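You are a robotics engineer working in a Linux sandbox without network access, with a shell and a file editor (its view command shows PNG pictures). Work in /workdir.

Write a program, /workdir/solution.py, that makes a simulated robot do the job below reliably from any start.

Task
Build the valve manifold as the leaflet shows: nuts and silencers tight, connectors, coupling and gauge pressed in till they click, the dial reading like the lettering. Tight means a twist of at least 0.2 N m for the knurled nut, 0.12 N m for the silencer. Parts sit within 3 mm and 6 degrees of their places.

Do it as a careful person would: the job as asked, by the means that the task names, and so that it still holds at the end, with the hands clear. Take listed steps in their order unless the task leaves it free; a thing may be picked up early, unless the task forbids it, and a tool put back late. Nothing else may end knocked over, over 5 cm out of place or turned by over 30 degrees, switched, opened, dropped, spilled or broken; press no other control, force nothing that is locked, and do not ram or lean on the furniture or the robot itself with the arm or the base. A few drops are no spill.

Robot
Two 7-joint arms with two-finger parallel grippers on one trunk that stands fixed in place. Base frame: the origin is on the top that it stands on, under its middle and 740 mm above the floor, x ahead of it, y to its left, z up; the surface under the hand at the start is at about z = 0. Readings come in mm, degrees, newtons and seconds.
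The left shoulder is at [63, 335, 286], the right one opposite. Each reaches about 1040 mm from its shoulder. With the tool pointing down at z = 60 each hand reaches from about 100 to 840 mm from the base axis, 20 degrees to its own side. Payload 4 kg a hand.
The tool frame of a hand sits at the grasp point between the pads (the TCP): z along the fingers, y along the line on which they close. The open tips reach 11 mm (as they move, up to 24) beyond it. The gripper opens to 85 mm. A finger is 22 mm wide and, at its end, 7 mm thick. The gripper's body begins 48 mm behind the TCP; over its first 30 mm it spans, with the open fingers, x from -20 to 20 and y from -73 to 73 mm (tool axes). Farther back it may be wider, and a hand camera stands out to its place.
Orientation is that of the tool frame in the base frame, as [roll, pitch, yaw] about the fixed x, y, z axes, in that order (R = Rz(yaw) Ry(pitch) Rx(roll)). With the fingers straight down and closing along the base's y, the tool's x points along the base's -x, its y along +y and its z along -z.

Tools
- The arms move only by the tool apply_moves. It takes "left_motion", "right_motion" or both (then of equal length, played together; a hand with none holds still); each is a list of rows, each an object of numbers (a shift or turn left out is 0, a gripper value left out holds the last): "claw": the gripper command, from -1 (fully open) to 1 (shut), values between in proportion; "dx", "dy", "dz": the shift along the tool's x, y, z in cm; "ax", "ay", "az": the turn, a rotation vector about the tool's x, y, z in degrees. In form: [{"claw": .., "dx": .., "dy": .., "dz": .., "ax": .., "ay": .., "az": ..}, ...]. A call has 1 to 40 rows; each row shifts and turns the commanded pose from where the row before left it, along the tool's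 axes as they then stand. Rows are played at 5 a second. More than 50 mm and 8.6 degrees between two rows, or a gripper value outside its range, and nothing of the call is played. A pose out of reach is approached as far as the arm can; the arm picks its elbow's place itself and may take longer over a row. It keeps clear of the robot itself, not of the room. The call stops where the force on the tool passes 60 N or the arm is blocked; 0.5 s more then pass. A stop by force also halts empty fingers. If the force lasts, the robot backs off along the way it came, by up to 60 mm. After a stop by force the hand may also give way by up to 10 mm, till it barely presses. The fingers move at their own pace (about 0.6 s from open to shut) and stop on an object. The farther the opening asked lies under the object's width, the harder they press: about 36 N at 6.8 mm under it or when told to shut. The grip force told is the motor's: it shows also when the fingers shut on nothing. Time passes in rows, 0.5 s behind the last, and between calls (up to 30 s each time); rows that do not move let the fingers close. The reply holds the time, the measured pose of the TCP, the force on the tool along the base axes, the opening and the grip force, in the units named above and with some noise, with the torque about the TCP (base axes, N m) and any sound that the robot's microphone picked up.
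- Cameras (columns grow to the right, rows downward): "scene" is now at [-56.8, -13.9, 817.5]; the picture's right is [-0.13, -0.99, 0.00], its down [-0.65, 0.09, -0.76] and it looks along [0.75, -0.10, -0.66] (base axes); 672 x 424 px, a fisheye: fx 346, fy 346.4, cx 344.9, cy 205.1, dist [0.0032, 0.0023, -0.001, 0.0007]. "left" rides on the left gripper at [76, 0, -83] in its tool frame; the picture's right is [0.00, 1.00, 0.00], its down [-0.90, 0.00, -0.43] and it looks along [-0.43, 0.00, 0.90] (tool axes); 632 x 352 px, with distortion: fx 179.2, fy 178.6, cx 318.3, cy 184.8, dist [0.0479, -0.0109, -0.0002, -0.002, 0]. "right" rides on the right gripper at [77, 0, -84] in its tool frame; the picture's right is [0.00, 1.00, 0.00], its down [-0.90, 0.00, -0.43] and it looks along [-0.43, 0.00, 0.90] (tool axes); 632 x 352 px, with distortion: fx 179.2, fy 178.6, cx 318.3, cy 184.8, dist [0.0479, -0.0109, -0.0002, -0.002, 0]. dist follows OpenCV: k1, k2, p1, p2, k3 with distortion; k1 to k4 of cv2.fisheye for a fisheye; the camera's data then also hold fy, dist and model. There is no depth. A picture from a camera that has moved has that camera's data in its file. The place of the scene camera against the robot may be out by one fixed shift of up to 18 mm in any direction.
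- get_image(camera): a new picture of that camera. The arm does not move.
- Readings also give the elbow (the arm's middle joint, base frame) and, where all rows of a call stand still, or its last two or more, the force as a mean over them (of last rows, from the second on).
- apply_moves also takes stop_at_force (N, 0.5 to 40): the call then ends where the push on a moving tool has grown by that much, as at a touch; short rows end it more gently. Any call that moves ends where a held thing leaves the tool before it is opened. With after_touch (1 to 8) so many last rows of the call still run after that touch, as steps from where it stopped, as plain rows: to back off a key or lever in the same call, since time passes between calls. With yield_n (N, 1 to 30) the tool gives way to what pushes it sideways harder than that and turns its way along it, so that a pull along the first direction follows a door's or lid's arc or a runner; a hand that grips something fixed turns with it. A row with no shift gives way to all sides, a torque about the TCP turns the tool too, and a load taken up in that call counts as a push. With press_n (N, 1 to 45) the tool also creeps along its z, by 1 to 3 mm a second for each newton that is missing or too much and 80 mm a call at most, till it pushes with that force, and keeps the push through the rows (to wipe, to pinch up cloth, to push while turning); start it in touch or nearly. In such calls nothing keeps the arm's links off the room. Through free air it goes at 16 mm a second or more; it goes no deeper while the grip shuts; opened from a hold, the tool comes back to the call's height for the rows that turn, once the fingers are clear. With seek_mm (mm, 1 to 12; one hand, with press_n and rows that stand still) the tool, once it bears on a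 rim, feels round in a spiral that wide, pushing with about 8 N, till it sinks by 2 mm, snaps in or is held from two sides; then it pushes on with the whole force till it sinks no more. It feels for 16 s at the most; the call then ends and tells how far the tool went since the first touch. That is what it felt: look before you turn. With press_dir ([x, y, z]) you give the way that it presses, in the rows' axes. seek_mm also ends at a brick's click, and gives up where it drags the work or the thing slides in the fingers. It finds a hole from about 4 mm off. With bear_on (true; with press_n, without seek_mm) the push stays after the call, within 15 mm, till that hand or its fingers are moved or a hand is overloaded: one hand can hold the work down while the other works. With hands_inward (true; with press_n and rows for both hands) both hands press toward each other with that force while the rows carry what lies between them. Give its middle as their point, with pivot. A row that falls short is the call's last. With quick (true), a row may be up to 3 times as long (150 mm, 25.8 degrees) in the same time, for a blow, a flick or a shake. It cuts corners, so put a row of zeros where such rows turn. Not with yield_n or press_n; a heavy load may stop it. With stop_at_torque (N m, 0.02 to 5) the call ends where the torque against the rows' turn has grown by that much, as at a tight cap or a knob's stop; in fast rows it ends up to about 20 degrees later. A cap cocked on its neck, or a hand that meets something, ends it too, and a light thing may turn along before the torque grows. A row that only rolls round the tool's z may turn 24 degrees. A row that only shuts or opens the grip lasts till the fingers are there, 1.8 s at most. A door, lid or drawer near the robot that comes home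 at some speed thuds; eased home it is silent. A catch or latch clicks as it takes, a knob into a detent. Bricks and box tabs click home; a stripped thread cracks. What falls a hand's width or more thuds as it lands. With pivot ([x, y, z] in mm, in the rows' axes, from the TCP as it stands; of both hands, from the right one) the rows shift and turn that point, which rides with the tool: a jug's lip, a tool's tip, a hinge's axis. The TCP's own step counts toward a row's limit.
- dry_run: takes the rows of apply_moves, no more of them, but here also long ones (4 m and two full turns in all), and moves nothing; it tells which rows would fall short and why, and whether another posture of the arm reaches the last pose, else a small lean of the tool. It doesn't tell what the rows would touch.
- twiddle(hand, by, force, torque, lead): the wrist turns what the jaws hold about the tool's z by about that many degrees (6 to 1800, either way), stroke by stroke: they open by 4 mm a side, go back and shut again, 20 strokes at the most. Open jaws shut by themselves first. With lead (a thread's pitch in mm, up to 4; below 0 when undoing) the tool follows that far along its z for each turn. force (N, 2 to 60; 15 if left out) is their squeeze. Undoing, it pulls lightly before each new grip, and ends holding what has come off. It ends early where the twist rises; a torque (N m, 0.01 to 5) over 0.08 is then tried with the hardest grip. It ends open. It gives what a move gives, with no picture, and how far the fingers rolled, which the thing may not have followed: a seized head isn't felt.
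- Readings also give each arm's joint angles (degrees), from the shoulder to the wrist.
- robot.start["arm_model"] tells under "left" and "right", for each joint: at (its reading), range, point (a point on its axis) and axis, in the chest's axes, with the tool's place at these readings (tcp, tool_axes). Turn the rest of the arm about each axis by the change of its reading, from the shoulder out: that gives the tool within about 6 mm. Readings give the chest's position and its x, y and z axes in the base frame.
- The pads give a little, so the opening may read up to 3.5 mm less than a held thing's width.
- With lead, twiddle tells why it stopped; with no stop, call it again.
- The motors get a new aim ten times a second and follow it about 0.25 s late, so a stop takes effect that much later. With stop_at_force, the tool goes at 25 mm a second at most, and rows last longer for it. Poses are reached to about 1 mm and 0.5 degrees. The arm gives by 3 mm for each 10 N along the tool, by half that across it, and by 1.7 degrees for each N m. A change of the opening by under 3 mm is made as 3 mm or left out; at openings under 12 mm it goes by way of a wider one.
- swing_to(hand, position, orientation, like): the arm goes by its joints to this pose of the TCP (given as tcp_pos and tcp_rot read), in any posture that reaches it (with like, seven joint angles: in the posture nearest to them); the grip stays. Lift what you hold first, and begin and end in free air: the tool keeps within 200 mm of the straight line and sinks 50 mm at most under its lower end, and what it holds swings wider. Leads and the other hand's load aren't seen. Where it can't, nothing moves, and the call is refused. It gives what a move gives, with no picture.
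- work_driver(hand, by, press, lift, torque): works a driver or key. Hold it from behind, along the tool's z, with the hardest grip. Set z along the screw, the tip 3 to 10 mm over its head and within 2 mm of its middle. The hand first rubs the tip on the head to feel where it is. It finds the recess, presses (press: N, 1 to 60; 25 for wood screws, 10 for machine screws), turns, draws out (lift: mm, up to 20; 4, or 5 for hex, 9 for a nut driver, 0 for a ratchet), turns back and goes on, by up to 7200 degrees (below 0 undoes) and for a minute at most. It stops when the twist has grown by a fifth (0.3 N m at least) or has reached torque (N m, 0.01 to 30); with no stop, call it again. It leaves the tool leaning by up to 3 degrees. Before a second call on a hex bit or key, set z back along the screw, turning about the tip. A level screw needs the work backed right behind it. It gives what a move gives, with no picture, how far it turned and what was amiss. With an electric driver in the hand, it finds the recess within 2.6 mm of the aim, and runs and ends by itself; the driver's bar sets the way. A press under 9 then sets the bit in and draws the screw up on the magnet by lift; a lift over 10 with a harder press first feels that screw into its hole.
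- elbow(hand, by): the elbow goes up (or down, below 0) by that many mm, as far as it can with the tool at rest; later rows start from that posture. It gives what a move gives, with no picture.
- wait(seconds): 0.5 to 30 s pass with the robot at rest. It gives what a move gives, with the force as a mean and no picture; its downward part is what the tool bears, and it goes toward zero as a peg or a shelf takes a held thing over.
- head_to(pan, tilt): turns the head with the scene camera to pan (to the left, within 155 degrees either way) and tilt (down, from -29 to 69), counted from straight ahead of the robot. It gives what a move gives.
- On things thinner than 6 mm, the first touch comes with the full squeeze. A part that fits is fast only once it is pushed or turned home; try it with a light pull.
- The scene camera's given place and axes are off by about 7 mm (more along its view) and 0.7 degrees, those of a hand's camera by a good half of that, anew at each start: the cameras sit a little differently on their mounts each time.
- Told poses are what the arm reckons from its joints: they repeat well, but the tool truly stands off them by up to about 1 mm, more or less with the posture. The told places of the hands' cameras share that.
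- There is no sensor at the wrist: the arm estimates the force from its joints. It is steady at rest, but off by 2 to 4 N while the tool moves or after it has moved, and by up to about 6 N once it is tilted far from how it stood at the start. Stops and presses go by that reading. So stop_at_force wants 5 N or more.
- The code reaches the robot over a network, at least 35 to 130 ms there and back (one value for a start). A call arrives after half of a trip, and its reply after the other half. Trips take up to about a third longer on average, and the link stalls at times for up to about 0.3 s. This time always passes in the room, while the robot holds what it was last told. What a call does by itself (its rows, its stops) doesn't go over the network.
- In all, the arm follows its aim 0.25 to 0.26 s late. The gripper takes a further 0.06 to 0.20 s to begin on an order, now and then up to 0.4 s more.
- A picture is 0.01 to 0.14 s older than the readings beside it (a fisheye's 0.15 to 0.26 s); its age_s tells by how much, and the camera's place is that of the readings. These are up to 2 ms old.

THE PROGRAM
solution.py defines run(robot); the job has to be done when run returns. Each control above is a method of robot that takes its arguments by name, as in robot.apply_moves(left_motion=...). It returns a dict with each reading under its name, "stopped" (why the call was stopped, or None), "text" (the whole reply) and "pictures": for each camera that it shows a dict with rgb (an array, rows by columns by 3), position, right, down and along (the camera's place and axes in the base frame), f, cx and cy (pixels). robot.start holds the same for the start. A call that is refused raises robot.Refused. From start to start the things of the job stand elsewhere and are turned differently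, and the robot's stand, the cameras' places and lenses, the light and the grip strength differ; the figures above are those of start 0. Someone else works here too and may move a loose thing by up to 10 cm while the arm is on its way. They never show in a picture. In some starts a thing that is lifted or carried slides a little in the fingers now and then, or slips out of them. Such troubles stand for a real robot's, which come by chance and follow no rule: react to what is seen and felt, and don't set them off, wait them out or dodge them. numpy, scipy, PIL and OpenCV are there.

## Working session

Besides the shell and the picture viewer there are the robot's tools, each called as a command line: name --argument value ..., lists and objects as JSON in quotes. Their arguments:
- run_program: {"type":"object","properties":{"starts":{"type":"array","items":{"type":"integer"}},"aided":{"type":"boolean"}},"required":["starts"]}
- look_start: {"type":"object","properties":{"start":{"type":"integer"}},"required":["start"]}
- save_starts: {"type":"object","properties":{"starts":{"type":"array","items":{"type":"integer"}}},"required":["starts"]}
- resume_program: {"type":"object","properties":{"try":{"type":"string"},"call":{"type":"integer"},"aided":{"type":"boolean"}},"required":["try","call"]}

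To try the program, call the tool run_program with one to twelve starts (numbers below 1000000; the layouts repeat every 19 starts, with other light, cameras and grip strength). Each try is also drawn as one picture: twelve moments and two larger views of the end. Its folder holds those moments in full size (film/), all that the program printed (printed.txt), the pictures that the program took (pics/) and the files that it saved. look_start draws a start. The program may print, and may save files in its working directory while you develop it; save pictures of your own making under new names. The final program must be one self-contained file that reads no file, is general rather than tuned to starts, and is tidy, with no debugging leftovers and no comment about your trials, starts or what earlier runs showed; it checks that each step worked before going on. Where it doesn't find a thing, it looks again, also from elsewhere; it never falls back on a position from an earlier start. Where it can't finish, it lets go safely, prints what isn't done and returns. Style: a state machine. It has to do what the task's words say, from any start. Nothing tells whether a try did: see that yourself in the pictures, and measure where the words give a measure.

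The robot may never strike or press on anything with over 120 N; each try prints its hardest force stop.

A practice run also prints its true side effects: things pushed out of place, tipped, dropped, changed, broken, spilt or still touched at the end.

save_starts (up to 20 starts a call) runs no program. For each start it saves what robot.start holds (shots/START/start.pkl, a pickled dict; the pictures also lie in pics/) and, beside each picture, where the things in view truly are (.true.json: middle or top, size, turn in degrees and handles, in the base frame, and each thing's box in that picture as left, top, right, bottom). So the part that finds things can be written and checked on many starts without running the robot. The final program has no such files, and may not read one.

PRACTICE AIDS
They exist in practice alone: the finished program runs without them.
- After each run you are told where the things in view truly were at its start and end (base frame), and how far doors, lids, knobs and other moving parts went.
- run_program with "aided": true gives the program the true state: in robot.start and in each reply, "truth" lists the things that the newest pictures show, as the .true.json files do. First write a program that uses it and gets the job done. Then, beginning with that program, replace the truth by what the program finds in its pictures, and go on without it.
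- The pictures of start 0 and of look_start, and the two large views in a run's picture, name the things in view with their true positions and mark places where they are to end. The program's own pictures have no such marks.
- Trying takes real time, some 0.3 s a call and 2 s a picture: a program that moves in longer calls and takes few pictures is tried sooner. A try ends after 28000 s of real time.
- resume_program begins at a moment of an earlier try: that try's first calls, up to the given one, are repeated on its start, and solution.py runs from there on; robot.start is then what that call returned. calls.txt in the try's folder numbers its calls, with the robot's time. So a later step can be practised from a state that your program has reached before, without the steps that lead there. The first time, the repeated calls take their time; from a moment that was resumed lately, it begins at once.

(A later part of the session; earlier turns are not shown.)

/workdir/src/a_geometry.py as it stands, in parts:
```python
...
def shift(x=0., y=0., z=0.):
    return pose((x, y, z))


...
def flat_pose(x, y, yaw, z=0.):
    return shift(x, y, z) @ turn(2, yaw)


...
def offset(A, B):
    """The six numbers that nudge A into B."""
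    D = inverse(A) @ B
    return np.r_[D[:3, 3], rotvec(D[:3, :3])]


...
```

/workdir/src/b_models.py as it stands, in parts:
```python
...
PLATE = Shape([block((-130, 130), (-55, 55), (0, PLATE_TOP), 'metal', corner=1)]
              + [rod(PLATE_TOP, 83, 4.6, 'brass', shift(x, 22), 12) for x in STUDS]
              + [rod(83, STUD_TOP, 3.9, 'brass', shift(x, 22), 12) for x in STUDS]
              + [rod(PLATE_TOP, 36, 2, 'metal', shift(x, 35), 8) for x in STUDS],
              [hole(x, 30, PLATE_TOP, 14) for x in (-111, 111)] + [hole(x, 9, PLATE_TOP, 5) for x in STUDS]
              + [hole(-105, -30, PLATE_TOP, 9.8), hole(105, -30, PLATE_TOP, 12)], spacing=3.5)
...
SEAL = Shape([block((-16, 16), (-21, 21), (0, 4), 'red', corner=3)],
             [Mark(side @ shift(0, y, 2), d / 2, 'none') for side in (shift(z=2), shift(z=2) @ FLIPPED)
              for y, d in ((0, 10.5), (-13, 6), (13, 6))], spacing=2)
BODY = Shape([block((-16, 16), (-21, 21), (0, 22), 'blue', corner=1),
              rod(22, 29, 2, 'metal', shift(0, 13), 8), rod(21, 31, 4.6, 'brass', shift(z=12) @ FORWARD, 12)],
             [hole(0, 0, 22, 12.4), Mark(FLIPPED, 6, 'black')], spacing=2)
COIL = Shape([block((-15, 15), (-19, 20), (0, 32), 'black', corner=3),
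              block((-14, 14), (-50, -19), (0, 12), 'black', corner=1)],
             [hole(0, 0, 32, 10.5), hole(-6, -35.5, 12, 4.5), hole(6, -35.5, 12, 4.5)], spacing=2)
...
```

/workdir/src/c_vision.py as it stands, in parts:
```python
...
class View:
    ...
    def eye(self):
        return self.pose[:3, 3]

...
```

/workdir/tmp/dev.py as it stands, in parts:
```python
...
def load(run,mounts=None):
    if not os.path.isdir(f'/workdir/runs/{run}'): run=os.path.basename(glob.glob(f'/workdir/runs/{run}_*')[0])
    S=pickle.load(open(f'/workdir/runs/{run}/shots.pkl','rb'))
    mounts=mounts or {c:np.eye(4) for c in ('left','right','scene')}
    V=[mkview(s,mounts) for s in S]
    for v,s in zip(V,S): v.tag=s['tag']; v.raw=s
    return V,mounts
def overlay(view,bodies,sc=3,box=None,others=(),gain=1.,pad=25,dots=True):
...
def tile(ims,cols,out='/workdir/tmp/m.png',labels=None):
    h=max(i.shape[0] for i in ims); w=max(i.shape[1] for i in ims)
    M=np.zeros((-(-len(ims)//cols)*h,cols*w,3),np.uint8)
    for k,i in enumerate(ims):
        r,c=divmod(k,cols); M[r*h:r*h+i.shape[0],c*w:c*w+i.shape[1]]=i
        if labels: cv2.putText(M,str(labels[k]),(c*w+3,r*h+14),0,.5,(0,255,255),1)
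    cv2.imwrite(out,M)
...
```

run_program --starts '[16]' --aided true

```text
start 16: the program crashed; ended at 161 s after 89 calls; force stops 0; side effects: vb nut0 is still touched; picture: runs/010_start16/film.png
truly, at the start (base frame, mm): valve manifold middle [235.0, 35.0, 49.0], turned -107.0 degrees; seal plate middle [253.0, 420.0, 31.0], turned -108.0 degrees; valve body middle [325.0, 397.0, 37.0], turned -108.0 degrees; solenoid coil middle [418.0, 368.0, 38.0], turned -108.0 degrees; seal plate middle [235.0, 362.0, 31.0], turned -108.0 degrees; valve body middle [306.0, 339.0, 37.0], turned -108.0 degrees; solenoid coil middle [400.0, 310.0, 38.0], turned -108.0 degrees; seal plate middle [216.0, 304.0, 31.0], turned -108.0 degrees; valve body middle [288.0, 281.0, 37.0], turned -108.0 degrees; solenoid coil middle [381.0, 252.0, 38.0], turned -108.0 degrees; knurled nut middle [227.0, -267.0, 29.0], turned -176.0 degrees; coil connector middle [293.0, -263.0, 31.0], turned -86.0 degrees; knurled nut middle [231.0, -328.0, 29.0], turned -176.0 degrees; coil connector middle [297.0, -324.0, 31.0], turned -86.0 degrees; knurled nut middle [235.0, -389.0, 29.0], turned -176.0 degrees; coil connector middle [301.0, -384.0, 31.0], turned -86.0 degrees
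truly, at the end (base frame, mm): valve manifold middle [235.0, 35.0, 49.0], turned -107.0 degrees; seal plate middle [256.0, 29.0, 30.0], turned -107.0 degrees; valve body middle [252.0, 31.0, 47.0], turned -107.0 degrees; solenoid coil middle [242.0, 33.0, 70.0], turned -107.0 degrees; knurled nut middle [227.0, -267.0, 180.0], turned -176.0 degrees; coil connector middle [293.0, -263.0, 31.0], turned -86.0 degrees; knurled nut middle [231.0, -328.0, 29.0], turned -176.0 degrees; coil connector middle [297.0, -324.0, 31.0], turned -86.0 degrees; knurled nut middle [235.0, -389.0, 29.0], turned -176.0 degrees; coil connector middle [301.0, -384.0, 31.0], turned -86.0 degrees; silencer middle [479.0, -263.0, 11.0], turned -160.0 degrees; silencer middle [368.0, -319.0, 36.0], turned -176.0 degrees; air coupling middle [372.0, -380.0, 28.0], turned -176.0 degrees; pressure gauge middle [432.0, -315.0, 28.0], turned -86.0 degrees; valve fitting board middle [334.0, -321.0, 11.0], turned -86.0 degrees; orange t-shirt middle [203.0, -791.0, 32.0], its own corners (two of the hem, then the upper outer ends) [[124.0, -795.0, 1.0], [196.0, -787.0, 1.0], [252.0, -889.0, 1.0], [148.0, -714.0, 1.0]], the middle of its top edge [286.0, -813.0, 5.0], 20% lying open
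  0.74 0.57]
no ik [300.   -40.05 323.29]
 plate p[234.98  35.69   0.13] yaw-106.60 tilt0.02 0.9 in hand [-0.22 -1.68 -2.9   1.29 -0.31 -0.02] 0.88
 lower [ 0.06 -0.04  2.08] t101.1 p[258.4, 28.6, 61.8] F[0.2, 1.7, 2.7] w31.9 g37.9 st:stopped in row 15 (left hand): the force on the tool changed by as much as  
 after p[234.93  35.82   0.19] yaw-106.62 tilt0.02 [-0.42 -1.34 -2.62  0.38 -0.21 -0.28] 0.94
coil fit [-1.5   0.26 -0.29  0.16 -0.22  0.64] 0.83
 grip t112.8 p[395.9, 247.2, 55.2] F[-1.0, 1.3, 0.5] w29.9 g37.8 st:None 
 in hand [-0.33  0.41 -1.43  1.53 -0.05  0.07] 0.52 [0.3  0.41 0.68 0.6  0.71 0.5 ]
no ik [300.   -40.05 323.29]
 plate p[235.33  35.85   0.16] yaw-106.62 tilt0.02 0.93 in hand [ 0.14  0.48 -1.42  2.14 -0.21  0.07] 0.52
 lower [ 0.67 -0.71  4.05] t146.0 p[257.0, 28.9, 89.5] F[0.9, 0.1, 2.0] w29.9 g37.3 st:stopped in row 10 (left hand): the force on the tool changed by as much as  
 after p[235.36  35.63   0.08] yaw-106.62 tilt0.01 [-0.08 -0.66 -2.53 -1.1   0.11 -0.17] 0.97
nut fit [-1.78 -1.06  0.13 -0.05  0.02  0.06] 0.87
 grip t158.3 p[228.5, -266.5, 47.4] F[1.3, 0.2, 1.9] w24.9 g38.2 st:None 
 in hand [-0.54  0.41  0.35 -0.52  0.69 -0.15] 0.91 [0.29 0.64 0.76 1.34 1.99 2.76]
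no ik [300.   -40.05 323.29]
Traceback (most recent call last):
  File "solution.py", line 777, in run
    try: main(robot)
         ~~~~^^^^^^^
  File "solution.py", line 821, in main
    G = fetch(h, 'nut', NUT, B @ shift(-61, -105, 22), mkhold(6, 25, 4, -90, 0), 25); seat = shift(0, 22, 84)
  File "solution.py", line 794, in fetch
    go(rig, o, aimcam(c + (0, 0, -30), 170, -s * 90, 85, 0))
    ~~^^^^^^^^^^^^^^^^^^^^^^^^^^^^^^^^^^^^^^^^^^^^^^^^^^^^^^
  File "solution.py", line 766, in go
    rig.swing(h, T, q)
    ~~~~~~~~~^^^^^^^^^
  File "solution.py", line 738, in swing
    reply = self.call('swing_to', hand=arm, position=goal[:3, 3].tolist(), orientation=angles.tolist(),
  File "solution.py", line 694, in call
    reply = getattr(self.robot, control)(**arguments)
Refused: it found no way there; nothing moved
```

```bash
cd /workdir; head -14 runs/010_start16/printed.txt | cut -c1-200; python -c "
import pickle;S=pickle.load(open('runs/010_start16/shots.pkl','rb'));print([(i,s['tag']) for i,s in enumerate(S)])"; cat > tmp/c4.py <<'EOF'
exec(open('/workdir/tmp/dev.py').read())
V,M=load('010',pickle.load(open('tmp/m004.pkl','rb')))
print({k:offset(np.eye(4),v) for k,v in M.items()})
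P=flat_pose(235,35.7,-106.6)
B=[(PLATE,P),(SEAL,P@shift(0,22,28)),(BODY,P@shift(0,22,32)),(COIL,P@shift(0,22,54))]
tile([overlay(V[5],B[:2],4.2,(220,130,420,320)),overlay(V[11],B[:3],4.2,(220,130,420,320)),overlay(V[17],B,4.2,(220,130,420,320)),overlay(V[7],[],4.2,(220,130,420,320))],2)
EOF
python tmp/c4.py
```

```text
seal fit [-0.43  0.95 -0.35  0.74  0.02  0.36] 0.93
 grip t21.6 p[219.0, 303.7, 53.7] F[-0.4, 0.0, 1.8] w31.9 g37.6 st:None 
 in hand [-0.82 -2.35 -0.9  -0.25  1.68 -0.46] 0.79 [0.21 0.88 0.55 0.62 1.48 0.85]
no ik [300.   -40.05 323.29]
 plate p[234.76  35.7    0.13] yaw-106.54 tilt0.01 0.82 in hand [-0.59 -2.81 -1.37  0.36  2.42  0.14] 0.93
 lower [ 0.87 -0.34  3.47] t55.3 p[258.3, 28.8, 54.3] F[2.8, -1.7, -0.2] w31.9 g37.9 st:stopped in row 15 (left hand): the force on the tool changed by as much as  
 after p[234.42  35.77   0.32] yaw-106.54 tilt0.04 [-0.28 -0.64 -0.73  0.59  0.19 -0.23] 0.97
body fit [-0.61 -0.14 -0.38 -0.2  -0.1   0.79] 0.88
 grip t67.0 p[294.9, 279.1, 51.7] F[0.4, 0.2, 1.4] w31.9 g37.9 st:None 
 in hand [-0.39 -1.72 -3.35  0.4  -0.05  0.05] 0.89 [0.3  0.42 0.41 0.5  0.74 0.57]
no ik [300.   -40.05 323.29]
 plate p[234.98  35.69   0.13] yaw-106.60 tilt0.02 0.9 in hand [-0.22 -1.68 -2.9   1.29 -0.31 -0.02] 0.88
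 lower [ 0.06 -0.04  2.08] t101.1 p[258.4, 28.6, 61.8] F[0.2, 1.7, 2.7] w31.9 g37.9 st:stopped in row 15 (left hand): the force on the tool changed by as much as  
 after p[234.93  35.82   0.19] yaw-106.62 tilt0.02 [-0.42 -1.34 -2.62  0.38 -0.21 -0.28] 0.94
[(0, 'seal pre'), (1, 'seal held'), (2, 'seal shown'), (3, 'seal shown'), (4, 'seal over'), (5, 'seal left'), (6, 'body pre'), (7, 'body held'), (8, 'body shown'), (9, 'body shown'), (10, 'body over'), (11, 'body left'), (12, 'coil pre'), (13, 'coil held'), (14, 'coil shown'), (15, 'coil shown'), (16, 'coil over'), (17, 'coil left'), (18, 'nut pre'), (19, 'nut held')]
{'left': array([-0.4 ,  0.84,  0.35,  0.06, -0.2 ,  0.12]), 'right': array([-1.84, -1.7 ,  0.84,  0.05,  0.09,  0.15]), 'scene': array([0., 0., 0., 0., 0., 0.])}
```

View /workdir/tmp/m.png

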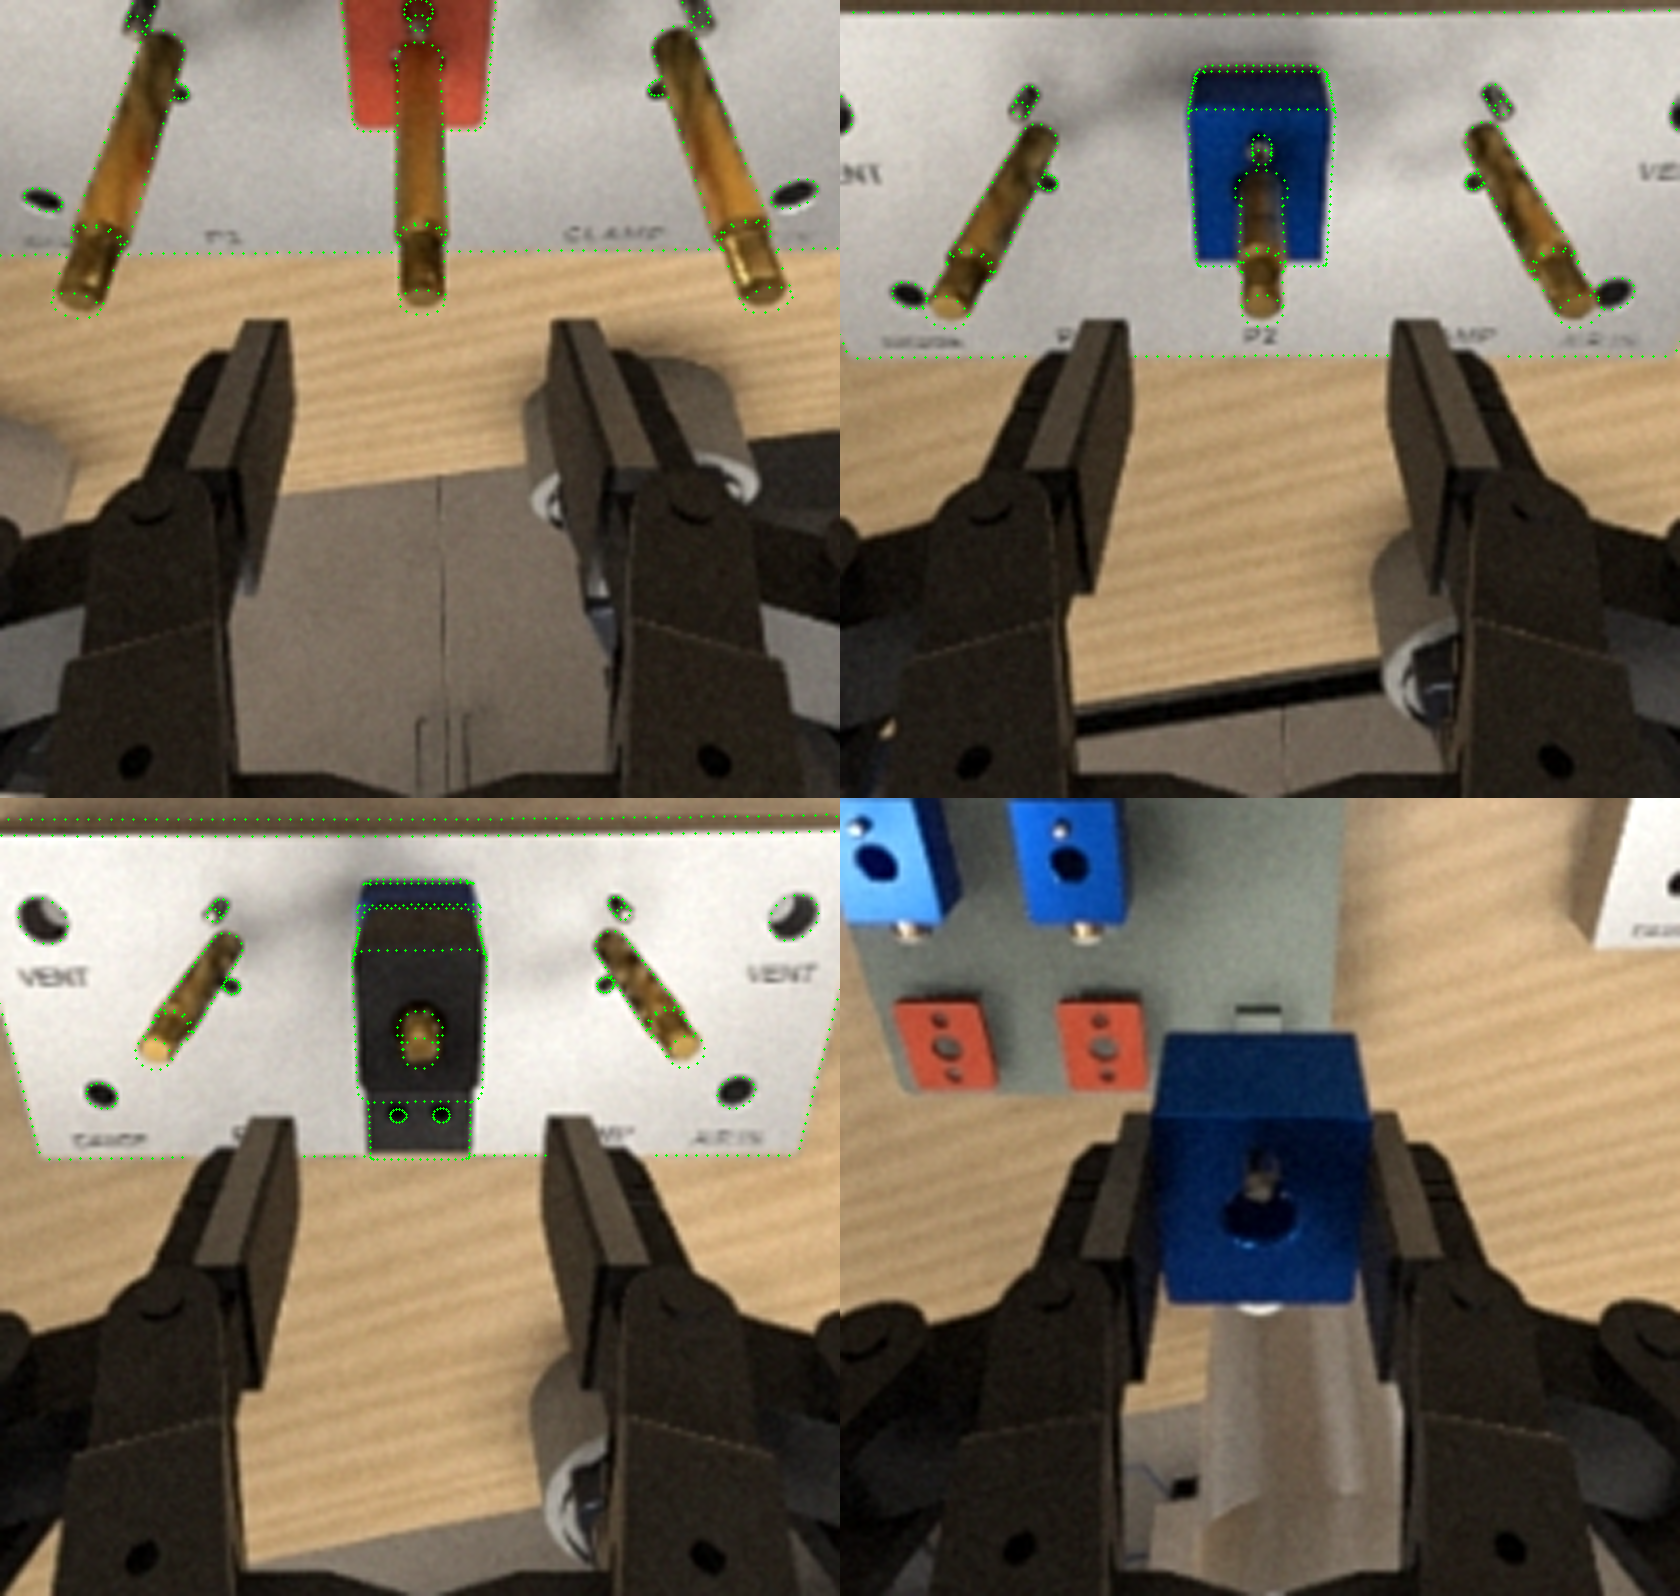

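```bash
cd /workdir; ls; ls src tmp runs; wc -l src/*; cat src/a_geometry.py
```

```text
pics
runs
shots
solution.py
src
start0
tmp
runs:
002_start1
003_start1
004_start16
005_start16
006_start16
007_start16
008_start19
008_start20
008_start21
008_start22
008_start23
008_start24
008_start25
008_start26
008_start27
008_start28
009_start29
009_start30
009_start31
009_start32
009_start33
009_start34
009_start35
009_start36
009_start37
010_start16

src:
a_geometry.py
b_models.py
c_vision.py
cam.py
d_arms.py
e1.py
e2.py
e3.py
e4.py
e5.py
e6.py
e7.py
e_rig.py
explib.py
x16.py
xlib.py

tmp:
c1.py
c2.py
c3.py
c4.py
dev.py
g1.py
g2.py
k1.py
m.png
m004.pkl
m2.png
mont.py
o1.py
o2.py
o3.py
ortho.py
showshots.py
  279 src/a_geometry.py
   49 src/b_models.py
  211 src/c_vision.py
   17 src/cam.py
  127 src/d_arms.py
   36 src/e1.py
   43 src/e2.py
   28 src/e3.py
   20 src/e4.py
   21 src/e5.py
   15 src/e6.py
   60 src/e7.py
   79 src/e_rig.py
  120 src/explib.py
    2 src/x16.py
   27 src/xlib.py
 1134 total
import functools
import itertools
import math

import cv2
import numpy as np
from scipy.spatial.transform import Rotation

# ---------------------------------------------------------------------------
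# Poses: 4 x 4 matrices, millimetres and degrees
# ---------------------------------------------------------------------------

UP = np.array([0., 0., 1.])
ARMS = ('left', 'right')


def vec(*v):
    return np.array(v, float)


def unit(v):
    return v / (np.linalg.norm(v, axis=-1, keepdims=True) + 1e-12)


def pose(p=(0, 0, 0), R=None):
    T = np.eye(4)
    T[:3, 3] = p
    if R is not None:
        T[:3, :3] = R
    return T


def shift(x=0., y=0., z=0.):
    return pose((x, y, z))


def turn(axis, degrees):
    """Rotation about the axis 0, 1 or 2."""
    c, s = math.cos(math.radians(degrees)), math.sin(math.radians(degrees))
    i, j = (axis + 1) % 3, (axis + 2) % 3
    T = np.eye(4)
    T[i, i], T[i, j], T[j, i], T[j, j] = c, -s, s, c
    return T


def flat_pose(x, y, yaw, z=0.):
    return shift(x, y, z) @ turn(2, yaw)


def inverse(T):
    return pose(-T[:3, :3].T @ T[:3, 3], T[:3, :3].T)


def carry(T, points):
    return np.asarray(points, float) @ T[:3, :3].T + T[:3, 3]


def rotation(rotvec):
    return cv2.Rodrigues(np.radians(np.asarray(rotvec, float)))[0]


def rotvec(R):
    return Rotation.from_matrix(R).as_rotvec(degrees=True)


def nudged(T, delta):
    """T shifted and turned in its own axes by the six numbers of delta."""
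    return T @ pose(delta[:3], rotation(delta[3:]))


def offset(A, B):
    """The six numbers that nudge A into B."""
    D = inverse(A) @ B
    return np.r_[D[:3, 3], rotvec(D[:3, :3])]


def moved(T, by):
    return shift(*by) @ T


def heading(T):
    return math.degrees(math.atan2(T[1, 0], T[0, 0]))


def angle_between(a, b):
    return math.degrees(math.acos(float(np.clip(unit(a) @ unit(b), -1, 1))))


def wrap(degrees):
    return (degrees + 180.) % 360. - 180.


def gap(A, B):
    """Distance and angle between two poses."""
    d = offset(A, B)
    return float(np.linalg.norm(d[:3])), float(np.linalg.norm(d[3:]))


def blend(A, B, t):
    R = A[:3, :3] @ rotation(t * rotvec(A[:3, :3].T @ B[:3, :3]))
    return pose(A[:3, 3] + t * (B[:3, 3] - A[:3, 3]), R)


def aligning(a, b):
    """The shortest rotation that takes direction a to direction b."""
    axis = np.cross(a, b)
    if np.linalg.norm(axis) < 1e-9:
        axis = np.cross(a, vec(1, 0, 0) if abs(a[0]) < .9 else vec(0, 1, 0))
    return rotation(unit(axis) * angle_between(a, b))


# ---------------------------------------------------------------------------
# Shapes: unions of convex solids, with round marks on their faces
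# ---------------------------------------------------------------------------

class Solid:
    """A convex solid lofted through rings of equally many points."""

    def __init__(self, rings, colour, frame=None):
        rings = np.array(rings, float)
        if frame is not None:
            rings = carry(frame, rings)
        self.colour, self.rings = colour, rings
        self.corners = rings.reshape(-1, 3)
        self.middle = self.corners.mean(0)
        self.radius = np.linalg.norm(self.corners - self.middle, axis=1).max()
        after = np.roll(rings, -1, 1)
        sides = unit(np.cross(after[:-1] - rings[:-1] + after[1:] - rings[1:], rings[1:] - rings[:-1]))
        top = unit(np.cross(rings[-1] - rings[-1].mean(0), after[-1] - rings[-1].mean(0)).sum(0))
        n = rings.shape[1]
        self.bands = np.concatenate([np.tile(-top, (1, n, 1)), sides, np.tile(top, (1, n, 1))])
        self.normals = np.concatenate([sides.reshape(-1, 3), [-top, top]])
        self.levels = (self.corners @ self.normals.T).max(0)

    def edges(self):
        """Both ends of every edge and the normals of the two faces that meet in it."""
        rings, bands = self.rings, self.bands
        round_edges = rings, np.roll(rings, -1, 1), bands[:-1], bands[1:]
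        long_edges = rings[:-1], rings[1:], np.roll(bands[1:-1], 1, 1), bands[1:-1]
        return [np.concatenate([a.reshape(-1, 3), b.reshape(-1, 3)]) for a, b in zip(round_edges, long_edges)]

    def surface(self, spacing):
        """Points spread over the faces, with their normals and areas."""
        rings = np.concatenate([self.rings[:1] * 0 + self.rings[0].mean(0), self.rings,
                                self.rings[:1] * 0 + self.rings[-1].mean(0)])
        after = np.roll(rings, -1, 1)
        samples = []
        for a, b, c, d, normal in zip(*(v.reshape(-1, 3) for v in (rings[:-1], after[:-1], rings[1:], after[1:],
                                                                   self.bands))):
            wide, long = np.linalg.norm([b - a, d - c], axis=1), np.linalg.norm(c + d - a - b) / 2
            rows = max(round(long / spacing), 1)
            for v in (np.arange(rows) + .5) / rows:
                width = wide[0] + v * (wide[1] - wide[0])
                count = max(round(width / spacing), 1)
                u = (np.arange(count)[:, None] + .5) / count
                points = (1 - v) * (a + u * (b - a)) + v * (c + u * (d - c))
                samples.append(np.c_[points, np.tile(np.r_[normal, width * long / rows / count], (count, 1))])
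        return thinned(np.concatenate(samples), spacing)

    def distance(self, points):
        """Signed distance; somewhat too small off the edges."""
        return (points @ self.normals.T - self.levels).max(-1)

    def entry(self, origin, rays):
        """Multiples of the rays at which they enter the solid (inf for a miss)."""
        slope = rays @ self.normals.T
        slope[np.abs(slope) < 1e-9] = 1e-9
        t = (self.levels - self.normals @ origin) / slope
        near = np.where(slope < 0, t, -np.inf).max(1)
        far = np.where(slope > 0, t, np.inf).min(1)
        return np.where((near < far) & (far > 0), near, np.inf)


def thinned(samples, spacing):
    """Merges surface samples that lie close together and face the same way."""
    cells = np.c_[np.floor(samples[:, :3] / spacing + .37), np.round(samples[:, 3:6] * 1.4)]
    _, group = np.unique(cells, axis=0, return_inverse=True)
    area = samples[:, 6] + 1e-6
    sums = np.stack([np.bincount(group.ravel(), samples[:, k] * area) for k in range(6)], 1)
    total = np.bincount(group.ravel(), area)
    return np.c_[sums[:, :3] / total[:, None], unit(sums[:, 3:]), total]


def block(x, y, z, colour, corner=0., bevel=0., frame=None):
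    """A box over the ranges x, y and z, with rounded upright edges and bevelled ends."""
    def ring(height, inset):
        r = max(corner - inset, .05) if corner else 0.
        points = []
        for k, (sx, sy) in enumerate(((1, 1), (-1, 1), (-1, -1), (1, -1))):
            cx, cy = x[sx > 0] - sx * (r + inset), y[sy > 0] - sy * (r + inset)
            for a in np.radians(90 * k + (np.linspace(0, 90, 4) if corner else vec(45))):
                points.append((cx + r * math.cos(a), cy + r * math.sin(a), height))
        return points
    steps = [(z[0], 0.), (z[1], 0.)]
    if bevel:
        steps = [(z[0], bevel), (z[0] + bevel, 0.), (z[1] - bevel, 0.), (z[1], bevel)]
    return Solid([ring(*step) for step in steps], colour, frame)


def turned(profile, colour, frame=None, sides=20):
    """A solid of revolution about z through (height, radius) pairs."""
    a = np.arange(sides) * 2 * np.pi / sides
    grow = 2 / (1 + math.cos(math.pi / sides))
    return Solid([np.c_[grow * r * np.cos(a), grow * r * np.sin(a), np.full(sides, z)] for z, r in profile],
                 colour, frame)


def prism(outline, x, colour, frame=None):
    """The convex hull of points in the y-z plane, drawn out over the range x."""
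    hull = cv2.convexHull(np.array(outline, np.float32))[:, 0]
    return Solid([np.c_[np.full(len(hull), end), hull] for end in x], colour, frame)


class Mark:
    """A hole or a spot: a disc about the z axis of a frame."""

    def __init__(self, frame, radius, colour):
        self.frame, self.radius, self.colour = frame, radius, colour

    def edges(self):
        a = np.arange(16) * np.pi / 8
        ring = carry(self.frame, np.c_[np.cos(a), np.sin(a), 0 * a] * self.radius * 1.02)
        normal = np.tile(self.frame[:3, 2], (16, 1))
        return [ring, np.roll(ring, -1, 0), normal, normal]


class Shape:
    """Solids and marks, with samples of their edges and surfaces."""

    def __init__(self, solids, marks=(), spacing=2.5):
        self.solids, self.marks = list(solids), list(marks)
        self.corners = np.concatenate([s.corners for s in self.solids])
        self.low, self.high = self.corners.min(0), self.corners.max(0)
        self.middle = (self.low + self.high) / 2
        self.radius = np.linalg.norm(self.corners - self.middle, axis=1).max()
        samples = []
        for index, piece in enumerate(self.solids + self.marks):
            a, b, first, second = piece.edges()
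            length = np.linalg.norm(b - a, axis=1)
            count = np.maximum(np.round(length / spacing), 1).astype(int)
            k = np.repeat(np.arange(len(a)), count)
            t = np.concatenate([(np.arange(c) + .5) / c for c in count])[:, None]
            weight = np.minimum(length / count / spacing, 1.)[k]
            samples.append(np.c_[a[k] + t * (b - a)[k], unit(b - a)[k], first[k], second[k], weight,
                                 np.full(len(k), index)])
        samples = np.concatenate(samples)
        samples = samples[samples[:, 12] > .2]
        self.points, self.tangents, self.first, self.second = np.split(samples[:, :12], 4, axis=1)
        self.weights, self.piece = samples[:, 12], samples[:, 13].astype(int)
        self.is_mark = self.piece >= len(self.solids)
        self.is_crease = (self.first * self.second).sum(1) < .5
        self.spacing = spacing

    def skin(self):
        """Points of the outer surface with their normals, areas and colours."""
        samples = [solid.surface(1.4 * self.spacing) for solid in self.solids]
        colours = np.concatenate([[s.colour] * len(points) for s, points in zip(self.solids, samples)]).astype('U8')
        samples = np.concatenate(samples)
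        outside = self.distance(samples[:, :3] + .6 * samples[:, 3:6]) > 0
        samples, colours = samples[outside], colours[outside]
        for mark in self.marks:
            local = carry(inverse(mark.frame), samples[:, :3])
            colours[(np.hypot(local[:, 0], local[:, 1]) < mark.radius) & (np.abs(local[:, 2]) < .5)] = mark.colour
        return samples[:, :3], samples[:, 3:6], samples[:, 6], colours

    def distance(self, points):
        return np.min([s.distance(points) for s in self.solids], axis=0)

    def entry(self, origin, rays):
        """Nearest entry of each ray and the index of the solid that it meets."""
        t = np.full((len(self.solids), len(rays)), np.inf)
        directions = unit(rays)
        for i, solid in enumerate(self.solids):
            to_middle = solid.middle - origin
            near = np.flatnonzero(to_middle @ to_middle - (directions @ to_middle) ** 2 < solid.radius ** 2)
            if len(near):
                t[i, near] = solid.entry(origin, rays[near])
        return t.min(0), t.argmin(0)
```

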